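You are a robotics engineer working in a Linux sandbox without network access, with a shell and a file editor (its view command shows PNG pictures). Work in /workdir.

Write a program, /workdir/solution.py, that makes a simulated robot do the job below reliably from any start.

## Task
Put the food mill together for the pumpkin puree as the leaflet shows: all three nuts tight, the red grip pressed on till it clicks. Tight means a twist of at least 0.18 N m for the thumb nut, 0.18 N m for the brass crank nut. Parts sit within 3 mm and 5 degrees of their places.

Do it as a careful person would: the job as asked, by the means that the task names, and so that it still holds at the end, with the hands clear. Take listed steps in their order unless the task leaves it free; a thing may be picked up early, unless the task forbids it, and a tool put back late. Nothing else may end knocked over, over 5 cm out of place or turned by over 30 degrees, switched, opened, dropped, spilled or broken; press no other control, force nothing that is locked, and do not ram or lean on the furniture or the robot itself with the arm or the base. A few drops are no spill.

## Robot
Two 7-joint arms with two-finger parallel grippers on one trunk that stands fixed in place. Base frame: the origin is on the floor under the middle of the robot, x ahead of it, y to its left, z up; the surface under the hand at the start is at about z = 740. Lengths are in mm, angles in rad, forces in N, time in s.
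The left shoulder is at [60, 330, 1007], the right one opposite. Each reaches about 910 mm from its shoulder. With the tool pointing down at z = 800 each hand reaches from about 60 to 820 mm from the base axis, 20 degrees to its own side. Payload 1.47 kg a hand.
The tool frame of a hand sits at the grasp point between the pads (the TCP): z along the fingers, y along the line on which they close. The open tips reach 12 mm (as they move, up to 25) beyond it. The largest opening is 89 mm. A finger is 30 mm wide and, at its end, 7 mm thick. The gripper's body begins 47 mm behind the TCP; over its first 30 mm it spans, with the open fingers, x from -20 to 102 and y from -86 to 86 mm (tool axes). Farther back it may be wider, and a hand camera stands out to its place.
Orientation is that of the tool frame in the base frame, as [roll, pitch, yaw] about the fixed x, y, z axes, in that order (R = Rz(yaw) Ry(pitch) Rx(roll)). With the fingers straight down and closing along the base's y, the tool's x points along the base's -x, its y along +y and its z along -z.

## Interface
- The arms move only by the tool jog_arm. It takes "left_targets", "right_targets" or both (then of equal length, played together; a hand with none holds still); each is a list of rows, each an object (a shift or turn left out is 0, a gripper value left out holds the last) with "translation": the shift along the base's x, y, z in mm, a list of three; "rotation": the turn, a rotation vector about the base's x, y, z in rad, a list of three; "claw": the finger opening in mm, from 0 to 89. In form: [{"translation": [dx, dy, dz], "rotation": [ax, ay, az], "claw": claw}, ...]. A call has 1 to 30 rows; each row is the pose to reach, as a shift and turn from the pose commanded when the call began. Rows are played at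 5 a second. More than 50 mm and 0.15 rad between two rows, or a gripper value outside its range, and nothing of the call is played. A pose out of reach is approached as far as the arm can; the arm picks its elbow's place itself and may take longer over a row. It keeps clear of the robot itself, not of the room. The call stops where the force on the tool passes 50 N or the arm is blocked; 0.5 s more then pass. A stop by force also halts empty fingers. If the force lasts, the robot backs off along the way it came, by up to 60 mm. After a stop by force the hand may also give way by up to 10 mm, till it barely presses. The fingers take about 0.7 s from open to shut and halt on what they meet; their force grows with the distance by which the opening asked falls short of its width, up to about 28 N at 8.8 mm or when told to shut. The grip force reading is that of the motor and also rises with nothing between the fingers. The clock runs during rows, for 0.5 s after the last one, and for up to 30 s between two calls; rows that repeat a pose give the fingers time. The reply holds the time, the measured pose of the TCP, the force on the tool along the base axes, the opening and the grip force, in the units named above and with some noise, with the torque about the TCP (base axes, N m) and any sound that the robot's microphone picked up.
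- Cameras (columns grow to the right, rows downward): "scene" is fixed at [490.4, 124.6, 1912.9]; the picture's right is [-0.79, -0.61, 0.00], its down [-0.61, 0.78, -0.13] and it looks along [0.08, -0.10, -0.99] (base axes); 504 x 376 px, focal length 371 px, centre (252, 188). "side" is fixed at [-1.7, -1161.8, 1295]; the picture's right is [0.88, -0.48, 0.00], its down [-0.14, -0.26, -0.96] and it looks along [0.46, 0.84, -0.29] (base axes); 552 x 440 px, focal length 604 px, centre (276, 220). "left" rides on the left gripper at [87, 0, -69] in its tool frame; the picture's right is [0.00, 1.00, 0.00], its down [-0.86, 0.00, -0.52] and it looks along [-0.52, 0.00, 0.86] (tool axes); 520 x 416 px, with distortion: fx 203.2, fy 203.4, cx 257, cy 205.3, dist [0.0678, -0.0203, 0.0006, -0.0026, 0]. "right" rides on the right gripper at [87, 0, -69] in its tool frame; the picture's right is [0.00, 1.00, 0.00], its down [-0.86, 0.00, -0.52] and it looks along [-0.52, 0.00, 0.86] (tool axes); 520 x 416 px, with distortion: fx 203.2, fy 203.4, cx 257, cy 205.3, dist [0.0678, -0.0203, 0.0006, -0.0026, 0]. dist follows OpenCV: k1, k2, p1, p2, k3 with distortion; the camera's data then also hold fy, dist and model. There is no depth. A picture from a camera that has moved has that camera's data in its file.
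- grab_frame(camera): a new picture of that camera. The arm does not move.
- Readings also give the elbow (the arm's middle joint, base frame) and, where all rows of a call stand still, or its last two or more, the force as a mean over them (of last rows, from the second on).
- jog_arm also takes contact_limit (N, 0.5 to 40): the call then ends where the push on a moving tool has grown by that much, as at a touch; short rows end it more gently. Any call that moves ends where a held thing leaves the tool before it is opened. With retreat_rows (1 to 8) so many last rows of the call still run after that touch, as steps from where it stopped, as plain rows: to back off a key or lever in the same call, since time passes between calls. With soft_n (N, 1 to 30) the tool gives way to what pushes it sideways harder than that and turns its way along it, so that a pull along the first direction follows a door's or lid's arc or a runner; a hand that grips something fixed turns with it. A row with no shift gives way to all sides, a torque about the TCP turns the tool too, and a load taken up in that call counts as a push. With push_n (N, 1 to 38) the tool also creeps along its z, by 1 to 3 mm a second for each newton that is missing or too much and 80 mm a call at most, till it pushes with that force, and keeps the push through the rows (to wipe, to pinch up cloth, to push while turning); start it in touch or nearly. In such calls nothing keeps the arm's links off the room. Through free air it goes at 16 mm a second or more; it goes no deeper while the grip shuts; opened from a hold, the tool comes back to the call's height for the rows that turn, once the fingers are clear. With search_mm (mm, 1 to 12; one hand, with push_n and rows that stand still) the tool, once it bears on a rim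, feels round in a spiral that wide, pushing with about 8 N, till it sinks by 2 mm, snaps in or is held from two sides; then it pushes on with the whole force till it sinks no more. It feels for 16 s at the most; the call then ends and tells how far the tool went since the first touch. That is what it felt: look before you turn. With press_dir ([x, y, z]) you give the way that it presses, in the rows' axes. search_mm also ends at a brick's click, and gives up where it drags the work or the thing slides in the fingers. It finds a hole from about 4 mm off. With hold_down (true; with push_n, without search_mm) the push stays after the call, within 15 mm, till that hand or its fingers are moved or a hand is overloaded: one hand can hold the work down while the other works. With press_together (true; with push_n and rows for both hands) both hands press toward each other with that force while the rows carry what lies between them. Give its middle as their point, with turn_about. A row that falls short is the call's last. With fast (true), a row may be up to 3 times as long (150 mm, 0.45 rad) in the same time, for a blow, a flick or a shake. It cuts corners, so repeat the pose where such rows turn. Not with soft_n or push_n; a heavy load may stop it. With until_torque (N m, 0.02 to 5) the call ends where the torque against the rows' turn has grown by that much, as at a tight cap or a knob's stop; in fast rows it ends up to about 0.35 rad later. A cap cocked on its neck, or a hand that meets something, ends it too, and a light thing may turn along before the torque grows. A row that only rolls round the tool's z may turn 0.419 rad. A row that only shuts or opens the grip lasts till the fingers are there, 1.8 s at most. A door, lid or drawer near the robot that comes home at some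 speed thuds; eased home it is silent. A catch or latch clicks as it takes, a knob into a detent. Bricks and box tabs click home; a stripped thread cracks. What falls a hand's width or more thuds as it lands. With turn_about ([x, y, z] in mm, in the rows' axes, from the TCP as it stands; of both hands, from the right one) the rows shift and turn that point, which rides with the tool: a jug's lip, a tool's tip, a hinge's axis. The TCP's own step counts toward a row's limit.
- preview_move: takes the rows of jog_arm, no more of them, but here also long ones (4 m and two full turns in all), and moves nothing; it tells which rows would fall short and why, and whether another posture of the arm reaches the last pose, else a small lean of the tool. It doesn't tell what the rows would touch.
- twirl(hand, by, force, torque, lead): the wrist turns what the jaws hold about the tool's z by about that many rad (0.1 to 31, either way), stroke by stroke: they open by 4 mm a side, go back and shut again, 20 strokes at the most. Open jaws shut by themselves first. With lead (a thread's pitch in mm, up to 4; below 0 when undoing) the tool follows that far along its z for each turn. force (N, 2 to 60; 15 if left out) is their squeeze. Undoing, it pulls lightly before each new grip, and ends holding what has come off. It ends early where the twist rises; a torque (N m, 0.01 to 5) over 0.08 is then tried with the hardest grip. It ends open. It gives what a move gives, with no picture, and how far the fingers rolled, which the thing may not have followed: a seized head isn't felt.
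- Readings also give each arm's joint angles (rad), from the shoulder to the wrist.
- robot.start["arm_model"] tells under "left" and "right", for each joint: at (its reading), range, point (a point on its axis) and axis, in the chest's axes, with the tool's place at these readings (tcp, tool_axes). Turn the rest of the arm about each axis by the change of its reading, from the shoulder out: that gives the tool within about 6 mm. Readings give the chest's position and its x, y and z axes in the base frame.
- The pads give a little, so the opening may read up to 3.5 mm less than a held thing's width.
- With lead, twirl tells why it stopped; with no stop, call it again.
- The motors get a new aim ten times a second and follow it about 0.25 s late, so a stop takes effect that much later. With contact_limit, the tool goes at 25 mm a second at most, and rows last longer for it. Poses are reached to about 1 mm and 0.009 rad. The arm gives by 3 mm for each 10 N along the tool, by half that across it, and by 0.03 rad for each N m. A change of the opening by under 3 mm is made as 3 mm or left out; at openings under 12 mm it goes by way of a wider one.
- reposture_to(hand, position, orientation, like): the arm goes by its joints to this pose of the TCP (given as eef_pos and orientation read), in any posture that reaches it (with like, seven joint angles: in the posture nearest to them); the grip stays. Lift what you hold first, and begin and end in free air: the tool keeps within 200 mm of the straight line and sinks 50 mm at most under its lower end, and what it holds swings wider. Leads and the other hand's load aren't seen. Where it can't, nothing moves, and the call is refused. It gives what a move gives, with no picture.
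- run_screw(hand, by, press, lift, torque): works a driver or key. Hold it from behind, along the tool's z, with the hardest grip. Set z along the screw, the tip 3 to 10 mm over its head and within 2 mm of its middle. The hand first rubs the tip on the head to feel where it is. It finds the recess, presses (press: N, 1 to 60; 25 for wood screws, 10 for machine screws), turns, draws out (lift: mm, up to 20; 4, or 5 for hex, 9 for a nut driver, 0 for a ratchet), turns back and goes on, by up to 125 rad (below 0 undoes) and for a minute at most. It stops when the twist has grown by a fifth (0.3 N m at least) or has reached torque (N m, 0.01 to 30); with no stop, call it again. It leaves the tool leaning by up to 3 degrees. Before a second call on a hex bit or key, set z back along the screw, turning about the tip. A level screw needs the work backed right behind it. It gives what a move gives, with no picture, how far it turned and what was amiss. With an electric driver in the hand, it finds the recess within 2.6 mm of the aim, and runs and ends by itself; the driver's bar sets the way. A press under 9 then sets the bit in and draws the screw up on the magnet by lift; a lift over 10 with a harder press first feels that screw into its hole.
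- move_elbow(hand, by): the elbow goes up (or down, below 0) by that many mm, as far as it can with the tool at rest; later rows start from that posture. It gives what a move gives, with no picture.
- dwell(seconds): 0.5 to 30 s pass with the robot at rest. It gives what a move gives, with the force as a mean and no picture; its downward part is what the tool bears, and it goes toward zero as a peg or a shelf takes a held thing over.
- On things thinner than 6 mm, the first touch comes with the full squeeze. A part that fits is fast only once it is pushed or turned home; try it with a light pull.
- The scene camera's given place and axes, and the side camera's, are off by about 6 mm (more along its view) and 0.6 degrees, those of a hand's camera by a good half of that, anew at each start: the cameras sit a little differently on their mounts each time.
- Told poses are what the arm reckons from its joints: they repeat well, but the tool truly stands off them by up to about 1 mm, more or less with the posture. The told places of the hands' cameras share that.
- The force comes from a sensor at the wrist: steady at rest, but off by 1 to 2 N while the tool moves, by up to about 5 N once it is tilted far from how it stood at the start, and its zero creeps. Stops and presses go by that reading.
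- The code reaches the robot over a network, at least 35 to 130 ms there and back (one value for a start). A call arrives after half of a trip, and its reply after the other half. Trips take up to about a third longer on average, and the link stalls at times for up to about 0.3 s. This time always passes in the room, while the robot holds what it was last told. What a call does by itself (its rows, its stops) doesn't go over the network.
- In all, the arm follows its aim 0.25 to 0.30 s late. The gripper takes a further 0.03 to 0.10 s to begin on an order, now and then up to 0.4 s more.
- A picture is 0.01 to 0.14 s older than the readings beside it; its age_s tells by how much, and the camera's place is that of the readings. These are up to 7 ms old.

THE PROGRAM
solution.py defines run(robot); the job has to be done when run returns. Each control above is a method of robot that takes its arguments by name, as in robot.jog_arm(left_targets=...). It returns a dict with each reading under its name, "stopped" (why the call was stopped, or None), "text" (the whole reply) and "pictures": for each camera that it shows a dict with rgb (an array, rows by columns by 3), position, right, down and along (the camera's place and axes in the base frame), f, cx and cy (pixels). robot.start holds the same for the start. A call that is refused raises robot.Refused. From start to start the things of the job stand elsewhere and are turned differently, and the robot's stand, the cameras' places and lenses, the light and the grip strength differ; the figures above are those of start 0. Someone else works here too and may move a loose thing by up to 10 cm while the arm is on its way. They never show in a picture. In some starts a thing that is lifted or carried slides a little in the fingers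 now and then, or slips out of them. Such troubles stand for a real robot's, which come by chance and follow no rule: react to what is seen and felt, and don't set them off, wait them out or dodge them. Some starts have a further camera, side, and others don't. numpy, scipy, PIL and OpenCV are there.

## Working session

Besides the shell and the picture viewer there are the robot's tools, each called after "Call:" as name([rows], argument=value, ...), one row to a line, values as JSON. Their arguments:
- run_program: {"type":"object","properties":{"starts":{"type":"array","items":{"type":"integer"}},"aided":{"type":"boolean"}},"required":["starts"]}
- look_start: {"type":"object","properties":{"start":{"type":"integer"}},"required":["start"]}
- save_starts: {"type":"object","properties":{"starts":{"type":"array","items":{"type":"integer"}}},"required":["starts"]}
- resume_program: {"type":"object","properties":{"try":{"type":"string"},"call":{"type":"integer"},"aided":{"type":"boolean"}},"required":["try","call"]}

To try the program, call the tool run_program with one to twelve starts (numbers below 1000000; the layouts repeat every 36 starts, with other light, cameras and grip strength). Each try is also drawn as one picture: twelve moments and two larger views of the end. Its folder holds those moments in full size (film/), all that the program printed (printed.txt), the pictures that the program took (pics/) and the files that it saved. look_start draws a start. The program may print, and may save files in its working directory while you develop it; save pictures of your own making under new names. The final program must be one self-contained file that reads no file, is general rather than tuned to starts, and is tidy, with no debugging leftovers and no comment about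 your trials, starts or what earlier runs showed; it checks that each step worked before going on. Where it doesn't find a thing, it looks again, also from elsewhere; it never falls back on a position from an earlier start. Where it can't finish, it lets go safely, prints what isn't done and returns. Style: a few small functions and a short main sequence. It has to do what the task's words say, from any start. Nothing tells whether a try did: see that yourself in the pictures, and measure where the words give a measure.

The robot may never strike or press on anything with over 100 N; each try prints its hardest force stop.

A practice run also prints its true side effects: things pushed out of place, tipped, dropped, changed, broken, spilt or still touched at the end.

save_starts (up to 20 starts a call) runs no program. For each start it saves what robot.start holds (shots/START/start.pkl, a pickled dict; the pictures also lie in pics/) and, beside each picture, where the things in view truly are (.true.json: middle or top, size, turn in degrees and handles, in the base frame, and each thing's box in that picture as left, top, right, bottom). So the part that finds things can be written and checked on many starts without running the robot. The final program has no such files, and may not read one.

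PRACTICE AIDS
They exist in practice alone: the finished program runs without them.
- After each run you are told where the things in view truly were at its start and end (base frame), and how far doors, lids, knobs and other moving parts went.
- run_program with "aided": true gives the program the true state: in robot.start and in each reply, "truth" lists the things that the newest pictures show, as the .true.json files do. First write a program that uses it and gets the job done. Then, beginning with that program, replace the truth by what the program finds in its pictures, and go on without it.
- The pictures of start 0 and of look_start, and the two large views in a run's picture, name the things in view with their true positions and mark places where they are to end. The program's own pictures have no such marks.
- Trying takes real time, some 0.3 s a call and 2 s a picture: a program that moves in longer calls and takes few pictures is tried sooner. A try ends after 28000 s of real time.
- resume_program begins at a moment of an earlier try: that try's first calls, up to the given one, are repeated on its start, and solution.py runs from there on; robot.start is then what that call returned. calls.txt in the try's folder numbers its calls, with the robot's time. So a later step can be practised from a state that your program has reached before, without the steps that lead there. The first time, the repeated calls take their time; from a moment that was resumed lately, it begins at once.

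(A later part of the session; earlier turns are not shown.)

Call:
run_program(starts=[1,2,7,9,12,16,23,27,34,35], aided=true)

```text
start 1: the program ran to its end; ended at 813 s after 468 calls; force stops 0; side effects: ml nut1 is still touched; picture: runs/018_start1/film.png
truly, at the start (base frame, mm): food mill bowl middle [677.0, -35.0, 806.0], turned -90.0 degrees; sieve disc middle [474.0, 80.0, 750.0], turned -88.0 degrees; mill paddle middle [625.0, -275.0, 802.0], turned -90.0 degrees; bearing sleeve middle [747.0, -172.0, 750.0], turned -2.0 degrees; cross bar middle [701.0, 353.0, 758.0], turned -12.0 degrees; mill crank middle [646.0, 314.0, 767.0], turned -12.0 degrees; thumb nut middle [725.0, -337.0, 755.0], turned 0.0 degrees; thumb nut middle [475.0, -218.0, 747.0], turned -103.0 degrees; brass crank nut middle [848.0, -342.0, 747.0], turned 160.0 degrees; crank grip middle [469.0, 247.0, 753.0], turned 57.0 degrees; mill parts board middle [665.0, -275.0, 750.0], turned -90.0 degrees; clear panel cover middle [655.0, -445.0, 768.0], turned 0.0 degrees
truly, at the end (base frame, mm): food mill bowl middle [647.0, -54.0, 806.0], turned -121.0 degrees; sieve disc middle [624.0, -70.0, 784.0], turned -133.0 degrees; mill paddle middle [636.0, -78.0, 830.0], turned -121.0 degrees; bearing sleeve middle [624.0, -71.0, 830.0], turned -24.0 degrees; cross bar middle [624.0, -70.0, 857.0], turned 58.0 degrees; mill crank middle [646.0, 315.0, 767.0], turned -12.0 degrees; thumb nut middle [569.0, -160.0, 867.0], turned -86.0 degrees; thumb nut middle [679.0, 21.0, 867.0], turned 135.0 degrees; brass crank nut middle [848.0, -342.0, 747.0], turned 160.0 degrees; crank grip middle [444.0, 273.0, 753.0], turned 143.0 degrees; leaflet middle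 [920.0, 30.0, 873.0], turned -92.0 degrees; ribbed rest middle [696.0, 330.0, 747.0], turned -102.0 degrees; mill parts board middle [664.0, -275.0, 750.0], turned -90.0 degrees
Trying again: the second thumb nut is not where it was.
Trying again: the second thumb nut is not seen on its seat.
Trying again: the bowl is not where it was.
CRASH , line 1379, in fasten_bar
    if not screw_alone(arms, nut, 3, 60):
           ~~~~~~~~~~~^^^^^^^^^^^^^^^^^^
  File "solution.py", line 1375, in screw_alone
    return screw(arm, nut, arc, push, most)
  File "solution.py", line 1593, in g
    raise RuntimeError('dev guard')
RuntimeError: dev guard

start 2: the program ran to its end; ended at 857 s after 481 calls; force stops 0; side effects: none; picture: runs/018_start2/film.png
truly, at the start (base frame, mm): food mill bowl middle [627.0, 16.0, 806.0], turned -90.0 degrees; sieve disc middle [538.0, 213.0, 750.0], turned -87.0 degrees; mill paddle middle [631.0, -243.0, 802.0], turned 177.0 degrees; bearing sleeve middle [759.0, -210.0, 750.0], turned 92.0 degrees; cross bar middle [597.0, 385.0, 758.0], turned 6.0 degrees; mill crank middle [711.0, 282.0, 752.0], turned 69.0 degrees; thumb nut middle [454.0, 38.0, 747.0], turned 118.0 degrees; thumb nut middle [483.0, -236.0, 755.0], turned -110.0 degrees; brass crank nut middle [863.0, -291.0, 747.0], turned -73.0 degrees; crank grip middle [643.0, 248.0, 753.0], turned 116.0 degrees; ribbed rest middle [600.0, 360.0, 747.0], turned -84.0 degrees
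truly, at the end (base frame, mm): food mill bowl middle [631.0, 12.0, 806.0], turned -98.0 degrees; sieve disc middle [617.0, -11.0, 784.0], turned -110.0 degrees; mill paddle middle [624.0, -25.0, 830.0], turned -152.0 degrees; bearing sleeve middle [616.0, -12.0, 830.0], turned 126.0 degrees; cross bar middle [616.0, -12.0, 857.0], turned -98.0 degrees; mill crank middle [587.0, -28.0, 872.0], turned -152.0 degrees; thumb nut middle [601.0, -116.0, 867.0], turned -76.0 degrees; thumb nut middle [631.0, 93.0, 867.0], turned 171.0 degrees; brass crank nut middle [617.0, -12.0, 882.0], turned 7.0 degrees; crank grip middle [643.0, 248.0, 753.0], turned 116.0 degrees; mill parts board middle [602.0, -222.0, 750.0], turned -88.0 degrees; leaflet middle [873.0, -9.0, 873.0], turned -87.0 degrees; clear panel cover middle [605.0, -395.0, 768.0], turned 0.0 degrees; ribbed rest middle [602.0, 355.0, 747.0], turned -82.0 degrees
Trying again: the crank is not in its place.
Trying again: the crank is not in its place.
Trying again: the crank is not in its place.
CRASH )
                      ~~~~~~^^^^^^^^^^^^
  File "solution.py", line 1587, in g
    r = f(*a, **kw)
  File "solution.py", line 1387, in fasten_crank
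    set_crank(arms, 0.15)
    ~~~~~~~~~^^^^^^^^^^^^
  File "solution.py", line 1593, in g
    raise RuntimeError('dev guard')
RuntimeError: dev guard

start 7: the program ran to its end; ended at 1040 s after 573 calls; force stops 0; side effects: none; picture: runs/018_start7/film.png
truly, at the start (base frame, mm): food mill bowl middle [627.0, -88.0, 806.0], turned -91.0 degrees; sieve disc middle [437.0, 29.0, 750.0], turned -70.0 degrees; mill paddle middle [565.0, -340.0, 802.0], turned -101.0 degrees; bearing sleeve middle [419.0, -236.0, 763.0], turned 59.0 degrees; cross bar middle [552.0, 313.0, 758.0], turned 32.0 degrees; mill crank middle [661.0, 279.0, 764.0], turned -16.0 degrees; thumb nut middle [879.0, -390.0, 747.0], turned -26.0 degrees; thumb nut middle [445.0, -166.0, 747.0], turned -154.0 degrees; brass crank nut middle [765.0, -439.0, 747.0], turned 10.0 degrees; crank grip middle [615.0, 116.0, 753.0], turned 68.0 degrees; clear panel cover middle [605.0, -495.0, 768.0], turned 0.0 degrees; mill parts board middle [622.0, -323.0, 750.0], turned -92.0 degrees; ribbed rest middle [566.0, 292.0, 747.0], turned -58.0 degrees
truly, at the end (base frame, mm): food mill bowl middle [627.0, -90.0, 806.0], turned -97.0 degrees; sieve disc middle [612.0, -112.0, 784.0], turned -108.0 degrees; mill paddle middle [627.0, -112.0, 830.0], turned -90.0 degrees; bearing sleeve middle [612.0, -112.0, 830.0], turned 18.0 degrees; cross bar middle [612.0, -113.0, 857.0], turned -98.0 degrees; mill crank middle [616.0, -145.0, 875.0], turned -84.0 degrees; thumb nut middle [626.0, -9.0, 867.0], turned -87.0 degrees; thumb nut middle [599.0, -219.0, 867.0], turned -153.0 degrees; brass crank nut middle [613.0, -113.0, 881.0], turned -71.0 degrees; crank grip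 middle [620.0, -179.0, 893.0], turned 115.0 degrees; mill parts board middle [622.0, -323.0, 750.0], turned -92.0 degrees; leaflet middle [869.0, -131.0, 873.0], turned -89.0 degrees; clear panel cover middle [605.0, -495.0, 768.0], turned 0.0 degrees; ribbed rest middle [570.0, 285.0, 747.0], turned -58.0 degrees
Trying again: the fingers missed the crank.
Trying again: the red grip did not click.
Trying again: the red grip did not click.
CRASH ^^^^^^^^^^^^^^^^
  File "solution.py", line 1587, in g
    r = f(*a, **kw)
  File "solution.py", line 1479, in assemble
    return fasten and fasten(arms, part)
                      ~~~~~~^^^^^^^^^^^^
  File "solution.py", line 1593, in g
    raise RuntimeError('dev guard')
RuntimeError: dev guard

start 9: the program ran to its end; ended at 937 s after 525 calls; force stops 0; side effects: none; picture: runs/018_start9/film.png
truly, at the start (base frame, mm): food mill bowl middle [677.0, 65.0, 806.0], turned -90.0 degrees; sieve disc middle [544.0, 259.0, 750.0], turned -92.0 degrees; mill paddle middle [873.0, -242.0, 794.0], turned 87.0 degrees; bearing sleeve middle [484.0, -27.0, 763.0], turned -166.0 degrees; cross bar middle [709.0, 444.0, 758.0], turned -14.0 degrees; mill crank middle [614.0, 406.0, 766.0], turned 179.0 degrees; thumb nut middle [492.0, -81.0, 747.0], turned -148.0 degrees; thumb nut middle [696.0, -176.0, 755.0], turned -73.0 degrees; brass crank nut middle [394.0, -127.0, 747.0], turned 57.0 degrees; crank grip middle [771.0, 279.0, 753.0], turned -129.0 degrees
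truly, at the end (base frame, mm): food mill bowl middle [674.0, 63.0, 806.0], turned -94.0 degrees; sieve disc middle [661.0, 38.0, 784.0], turned -112.0 degrees; mill paddle middle [675.0, 37.0, 830.0], turned -91.0 degrees; bearing sleeve middle [660.0, 37.0, 830.0], turned -106.0 degrees; cross bar middle [660.0, 38.0, 857.0], turned -94.0 degrees; mill crank middle [612.0, 407.0, 765.0], turned 178.0 degrees; thumb nut middle [669.0, 144.0, 867.0], turned -175.0 degrees; thumb nut middle [653.0, -67.0, 867.0], turned -175.0 degrees; brass crank nut middle [661.0, 37.0, 882.0], turned 139.0 degrees; crank grip middle [771.0, 279.0, 753.0], turned -129.0 degrees; leaflet middle [923.0, 46.0, 873.0], turned -92.0 degrees; mill parts board middle [665.0, -175.0, 750.0], turned -90.0 degrees; ribbed rest middle [706.0, 424.0, 747.0], turned -105.0 degrees; clear panel cover middle [655.0, -345.0, 768.0], turned 0.0 degrees
Trying again: the crank does not go onto its seat.
Trying again: the fingers missed the crank.
Trying again: the fingers missed the crank.
CRASH )
                      ~~~~~~^^^^^^^^^^^^
  File "solution.py", line 1587, in g
    r = f(*a, **kw)
  File "solution.py", line 1387, in fasten_crank
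    set_crank(arms, 0.15)
    ~~~~~~~~~^^^^^^^^^^^^
  File "solution.py", line 1593, in g
    raise RuntimeError('dev guard')
RuntimeError: dev guard

start 12: the program ran to its end; ended at 368 s after 205 calls; force stops 0; side effects: ml board is still touched; picture: runs/018_start12/film.png
truly, at the start (base frame, mm): food mill bowl middle [677.0, 66.0, 806.0], turned -90.0 degrees; sieve disc middle [491.0, 230.0, 750.0], turned -53.0 degrees; mill paddle middle [625.0, -175.0, 802.0], turned -90.0 degrees; bearing sleeve middle [527.0, 79.0, 763.0], turned 148.0 degrees; cross bar middle [659.0, 454.0, 758.0], turned -28.0 degrees; mill crank middle [595.0, 431.0, 767.0], turned -28.0 degrees; thumb nut middle [649.0, -259.0, 747.0], turned -89.0 degrees; thumb nut middle [446.0, -7.0, 747.0], turned 130.0 degrees; brass crank nut middle [447.0, -145.0, 747.0], turned -121.0 degrees; crank grip middle [696.0, 256.0, 753.0], turned 123.0 degrees; ribbed rest middle [647.0, 432.0, 747.0], turned -118.0 degrees
truly, at the end (base frame, mm): food mill bowl middle [677.0, 66.0, 806.0], turned -90.0 degrees; sieve disc middle [665.0, 40.0, 784.0], turned -68.0 degrees; mill paddle middle [679.0, 40.0, 830.0], turned -90.0 degrees; bearing sleeve middle [664.0, 41.0, 830.0], turned 15.0 degrees; cross bar middle [665.0, 40.0, 857.0], turned -90.0 degrees; mill crank middle [595.0, 431.0, 767.0], turned -28.0 degrees; thumb nut middle [649.0, -259.0, 747.0], turned -89.0 degrees; thumb nut middle [446.0, -7.0, 747.0], turned 130.0 degrees; brass crank nut middle [447.0, -145.0, 747.0], turned -121.0 degrees; crank grip middle [696.0, 256.0, 753.0], turned 123.0 degrees; mill parts board middle [665.0, -175.0, 750.0], turned -90.0 degrees; clear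 panel cover middle [655.0, -360.0, 768.0], turned 1.0 degrees; leaflet middle [910.0, 37.0, 873.0], turned -92.0 degrees; leaflet middle [929.0, -560.0, 873.0], turned -90.0 degrees
Trying again: something is in the way beside the first thumb nut.
Trying again: something is in the way beside the first thumb nut.
Trying again: something is in the way beside the first thumb nut.
CRASH ^^^^^^^^^^^^^^^^^^^
  File "solution.py", line 1587, in g
    r = f(*a, **kw)
  File "solution.py", line 1312, in carry
    pick(arm, part, grasp, views, avoid)
    ~~~~^^^^^^^^^^^^^^^^^^^^^^^^^^^^^^^^
  File "solution.py", line 1593, in g
    raise RuntimeError('dev guard')
RuntimeError: dev guard

start 16: the program ran to its end; ended at 1062 s after 543 calls; force stops 0; side effects: none; picture: runs/018_start16/film.png
truly, at the start (base frame, mm): food mill bowl middle [637.0, -91.0, 806.0], turned -87.0 degrees; sieve disc middle [456.0, 12.0, 750.0], turned -92.0 degrees; mill paddle middle [575.0, -356.0, 802.0], turned -163.0 degrees; bearing sleeve middle [424.0, -142.0, 763.0], turned 57.0 degrees; cross bar middle [599.0, 300.0, 758.0], turned -18.0 degrees; mill crank middle [689.0, 168.0, 752.0], turned -176.0 degrees; thumb nut middle [689.0, -351.0, 755.0], turned 169.0 degrees; thumb nut middle [463.0, -277.0, 750.0], turned 7.0 degrees; brass crank nut middle [879.0, -341.0, 747.0], turned -50.0 degrees; crank grip middle [602.0, 130.0, 753.0], turned 29.0 degrees; mill parts board middle [590.0, -337.0, 750.0], turned -97.0 degrees; clear panel cover middle [605.0, -495.0, 768.0], turned 0.0 degrees
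truly, at the end (base frame, mm): food mill bowl middle [637.0, -94.0, 806.0], turned -87.0 degrees; sieve disc middle [627.0, -119.0, 784.0], turned -120.0 degrees; mill paddle middle [642.0, -122.0, 830.0], turned -99.0 degrees; bearing sleeve middle [627.0, -120.0, 830.0], turned 45.0 degrees; cross bar middle [627.0, -120.0, 857.0], turned -87.0 degrees; mill crank middle [466.0, 0.0, 752.0], turned -83.0 degrees; thumb nut middle [632.0, -226.0, 867.0], turned 72.0 degrees; thumb nut middle [622.0, -14.0, 867.0], turned -111.0 degrees; brass crank nut middle [627.0, -120.0, 882.0], turned -1.0 degrees; crank grip middle [601.0, 132.0, 753.0], turned 82.0 degrees; leaflet middle [878.0, -71.0, 873.0], turned -89.0 degrees; mill parts board middle [592.0, -337.0, 750.0], turned -97.0 degrees; ribbed rest middle [592.0, 276.0, 747.0], turned -108.0 degrees; clear panel cover middle [605.0, -495.0, 768.0], turned 0.0 degrees
Trying again: the sleeve does not go onto its seat.
Trying again: the fingers missed the first thumb nut.
Trying again: the crank does not go onto its seat.
CRASH )
                      ~~~~~~^^^^^^^^^^^^
  File "solution.py", line 1587, in g
    r = f(*a, **kw)
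  File "solution.py", line 1387, in fasten_crank
    set_crank(arms, 0.15)
    ~~~~~~~~~^^^^^^^^^^^^
  File "solution.py", line 1593, in g
    raise RuntimeError('dev guard')
RuntimeError: dev guard

start 23: the program ran to its end; ended at 750 s after 416 calls; force stops 0; side effects: ml nut0 is still touched; picture: runs/018_start23/film.png
truly, at the start (base frame, mm): food mill bowl middle [627.0, 15.0, 806.0], turned -90.0 degrees; sieve disc middle [453.0, 170.0, 750.0], turned -100.0 degrees; mill paddle middle [533.0, -234.0, 802.0], turned -90.0 degrees; bearing sleeve middle [464.0, -249.0, 771.0], turned 92.0 degrees; cross bar middle [613.0, 366.0, 758.0], turned 3.0 degrees; mill crank middle [631.0, 320.0, 767.0], turned -168.0 degrees; thumb nut middle [460.0, -68.0, 747.0], turned -13.0 degrees; thumb nut middle [645.0, -279.0, 755.0], turned 83.0 degrees; brass crank nut middle [813.0, -270.0, 747.0], turned 167.0 degrees; crank grip middle [674.0, 455.0, 753.0], turned -145.0 degrees; mill parts board middle [573.0, -234.0, 750.0], turned -90.0 degrees
truly, at the end (base frame, mm): food mill bowl middle [589.0, 11.0, 806.0], turned -97.0 degrees; sieve disc middle [575.0, -14.0, 784.0], turned -117.0 degrees; mill paddle middle [589.0, -16.0, 830.0], turned -97.0 degrees; bearing sleeve middle [574.0, -14.0, 830.0], turned 130.0 degrees; cross bar middle [575.0, -13.0, 857.0], turned -96.0 degrees; mill crank middle [631.0, 325.0, 767.0], turned -170.0 degrees; thumb nut middle [587.0, 92.0, 867.0], turned -6.0 degrees; thumb nut middle [562.0, -119.0, 867.0], turned 95.0 degrees; brass crank nut middle [813.0, -270.0, 747.0], turned 167.0 degrees; crank grip middle [672.0, 456.0, 753.0], turned 161.0 degrees; leaflet middle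 [863.0, -7.0, 873.0], turned -93.0 degrees; ribbed rest middle [616.0, 345.0, 747.0], turned -87.0 degrees; mill parts board middle [572.0, -234.0, 750.0], turned -90.0 degrees; clear panel cover middle [605.0, -395.0, 768.0], turned 0.0 degrees
Trying again: the sieve disc slipped out of the fingers.
Trying again: the cross bar slipped out of the fingers.
Trying again: the second thumb nut is not where it was.
CRASH , line 1379, in fasten_bar
    if not screw_alone(arms, nut, 3, 60):
           ~~~~~~~~~~~^^^^^^^^^^^^^^^^^^
  File "solution.py", line 1375, in screw_alone
    return screw(arm, nut, arc, push, most)
  File "solution.py", line 1593, in g
    raise RuntimeError('dev guard')
RuntimeError: dev guard

start 27: the program ran to its end; ended at 1153 s after 633 calls; force stops 0; side effects: none; picture: runs/018_start27/film.png
truly, at the start (base frame, mm): food mill bowl middle [627.0, 16.0, 806.0], turned -90.0 degrees; sieve disc middle [529.0, 222.0, 750.0], turned -96.0 degrees; mill paddle middle [441.0, -244.0, 802.0], turned -155.0 degrees; bearing sleeve middle [421.0, -49.0, 763.0], turned -96.0 degrees; cross bar middle [546.0, 380.0, 758.0], turned -1.0 degrees; mill crank middle [577.0, 447.0, 752.0], turned 6.0 degrees; thumb nut middle [701.0, -257.0, 747.0], turned -118.0 degrees; thumb nut middle [781.0, -231.0, 747.0], turned 23.0 degrees; brass crank nut middle [588.0, -253.0, 755.0], turned 56.0 degrees; crank grip middle [715.0, 232.0, 753.0], turned -113.0 degrees; mill parts board middle [519.0, -223.0, 750.0], turned -92.0 degrees
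truly, at the end (base frame, mm): food mill bowl middle [627.0, 13.0, 806.0], turned -92.0 degrees; sieve disc middle [614.0, -10.0, 784.0], turned -112.0 degrees; mill paddle middle [629.0, -12.0, 830.0], turned -91.0 degrees; bearing sleeve middle [614.0, -12.0, 830.0], turned -53.0 degrees; cross bar middle [614.0, -13.0, 857.0], turned -92.0 degrees; mill crank middle [618.0, -45.0, 875.0], turned -85.0 degrees; thumb nut middle [610.0, -118.0, 867.0], turned -149.0 degrees; thumb nut middle [618.0, 94.0, 867.0], turned -176.0 degrees; brass crank nut middle [615.0, -13.0, 881.0], turned -143.0 degrees; crank grip middle [621.0, -79.0, 892.0], turned 137.0 degrees; mill parts board middle [519.0, -224.0, 750.0], turned -92.0 degrees; leaflet middle [876.0, 24.0, 873.0], turned -92.0 degrees; clear panel cover middle [605.0, -395.0, 768.0], turned 0.0 degrees; ribbed rest middle [546.0, 355.0, 747.0], turned -91.0 degrees
Trying again: the sleeve does not go onto its seat.
Trying again: the cross bar slipped out of the fingers.
Trying again: the brass nut slipped out of the fingers.
CRASH ^^^^^^^^^^^^^^^^
  File "solution.py", line 1587, in g
    r = f(*a, **kw)
  File "solution.py", line 1479, in assemble
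    return fasten and fasten(arms, part)
                      ~~~~~~^^^^^^^^^^^^
  File "solution.py", line 1593, in g
    raise RuntimeError('dev guard')
RuntimeError: dev guard

start 34: the program ran to its end; ended at 980 s after 586 calls; force stops 0; side effects: none; picture: runs/018_start34/film.png
truly, at the start (base frame, mm): food mill bowl middle [677.0, -35.0, 806.0], turned -90.0 degrees; sieve disc middle [596.0, 167.0, 750.0], turned -87.0 degrees; mill paddle middle [423.0, -38.0, 794.0], turned 97.0 degrees; bearing sleeve middle [512.0, -316.0, 750.0], turned 82.0 degrees; cross bar middle [654.0, 323.0, 758.0], turned -1.0 degrees; mill crank middle [735.0, 371.0, 752.0], turned -5.0 degrees; thumb nut middle [620.0, -218.0, 755.0], turned 143.0 degrees; thumb nut middle [799.0, -258.0, 751.0], turned -88.0 degrees; brass crank nut middle [605.0, -359.0, 747.0], turned 72.0 degrees; crank grip middle [732.0, 167.0, 753.0], turned -105.0 degrees; mill parts board middle [665.0, -275.0, 750.0], turned -90.0 degrees; clear panel cover middle [655.0, -445.0, 768.0], turned 0.0 degrees
truly, at the end (base frame, mm): food mill bowl middle [656.0, -34.0, 806.0], turned -118.0 degrees; sieve disc middle [634.0, -53.0, 784.0], turned -144.0 degrees; mill paddle middle [647.0, -59.0, 830.0], turned -118.0 degrees; bearing sleeve middle [635.0, -53.0, 830.0], turned -123.0 degrees; cross bar middle [634.0, -52.0, 857.0], turned -118.0 degrees; mill crank middle [621.0, -83.0, 874.0], turned -114.0 degrees; thumb nut middle [585.0, -145.0, 867.0], turned 71.0 degrees; thumb nut middle [683.0, 43.0, 867.0], turned -133.0 degrees; brass crank nut middle [696.0, -54.0, 799.0], turned 63.0 degrees; crank grip middle [732.0, 167.0, 753.0], turned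 -105.0 degrees; mill parts board middle [664.0, -269.0, 750.0], turned -92.0 degrees
Trying again: the second thumb nut is not in its place.
Trying again: something is in the way beside the crank.
Trying again: the brass nut is not seen on its seat.
CRASH ^
  File "solution.py", line 1587, in g
    r = f(*a, **kw)
  File "solution.py", line 1299, in carry
    seat, views = SEATS[part], locate(arms, part)
                               ~~~~~~^^^^^^^^^^^^
  File "solution.py", line 1593, in g
    raise RuntimeError('dev guard')
RuntimeError: dev guard

start 35: the program ran to its end; ended at 868 s after 512 calls; force stops 0; side effects: none; picture: runs/018_start35/film.png
truly, at the start (base frame, mm): food mill bowl middle [469.0, -3.0, 806.0], turned 7.0 degrees; sieve disc middle [607.0, 237.0, 750.0], turned -94.0 degrees; mill paddle middle [454.0, -266.0, 794.0], turned 76.0 degrees; bearing sleeve middle [406.0, -174.0, 763.0], turned -29.0 degrees; cross bar middle [563.0, 409.0, 758.0], turned -9.0 degrees; mill crank middle [462.0, 374.0, 763.0], turned -21.0 degrees; thumb nut middle [717.0, -34.0, 747.0], turned 50.0 degrees; thumb nut middle [655.0, -253.0, 755.0], turned -143.0 degrees; brass crank nut middle [822.0, -283.0, 747.0], turned -145.0 degrees; crank grip middle [692.0, 22.0, 753.0], turned -150.0 degrees
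truly, at the end (base frame, mm): food mill bowl middle [492.0, -13.0, 806.0], turned -10.0 degrees; sieve disc middle [516.0, -29.0, 784.0], turned -135.0 degrees; mill paddle middle [519.0, -15.0, 830.0], turned -11.0 degrees; bearing sleeve middle [517.0, -30.0, 830.0], turned -6.0 degrees; cross bar middle [516.0, -30.0, 857.0], turned -10.0 degrees; mill crank middle [548.0, -37.0, 874.0], turned -12.0 degrees; thumb nut middle [411.0, -11.0, 867.0], turned 15.0 degrees; thumb nut middle [620.0, -47.0, 867.0], turned 180.0 degrees; brass crank nut middle [831.0, -284.0, 747.0], turned -145.0 degrees; crank grip middle [691.0, 23.0, 753.0], turned 156.0 degrees; ribbed rest middle [559.0, 384.0, 747.0], turned -99.0 degrees; mill parts board middle [615.0, -225.0, 750.0], turned -90.0 degrees
Trying again: the hand was stopped while it turned a nut.
Trying again: the fingers missed the brass nut.
Trying again: the fingers missed the brass nut.
CRASH *to_do[0])
    ~~~~~~~~^^^^^^^^^^^^^^^^^
  File "solution.py", line 1587, in g
    r = f(*a, **kw)
  File "solution.py", line 1477, in assemble
    carry(arms, part, avoid)
    ~~~~~^^^^^^^^^^^^^^^^^^^
  File "solution.py", line 1593, in g
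    raise RuntimeError('dev guard')
RuntimeError: dev guard
```

```bash
cd /workdir; ls; ls runs | tail -20; wc -l src/*.py
```

```text
__pycache__
build.sh
dev
pics
runs
shots
solution.py
src
src_old1
src_old2
start0
v
015_start1
015_start4
015_start9
016_start0
017_start0
017_start12
017_start16
017_start23
017_start28
017_start7
018_start1
018_start12
018_start16
018_start2
018_start23
018_start27
018_start34
018_start35
018_start7
018_start9
   85 src/10_geometry.py
  199 src/20_shapes.py
  192 src/30_vision.py
  143 src/35_search.py
  231 src/40_arm.py
  168 src/50_plan.py
  185 src/60_look.py
  239 src/70_steps.py
   50 src/80_run.py
  164 src/90_debug.py
 1656 total
```

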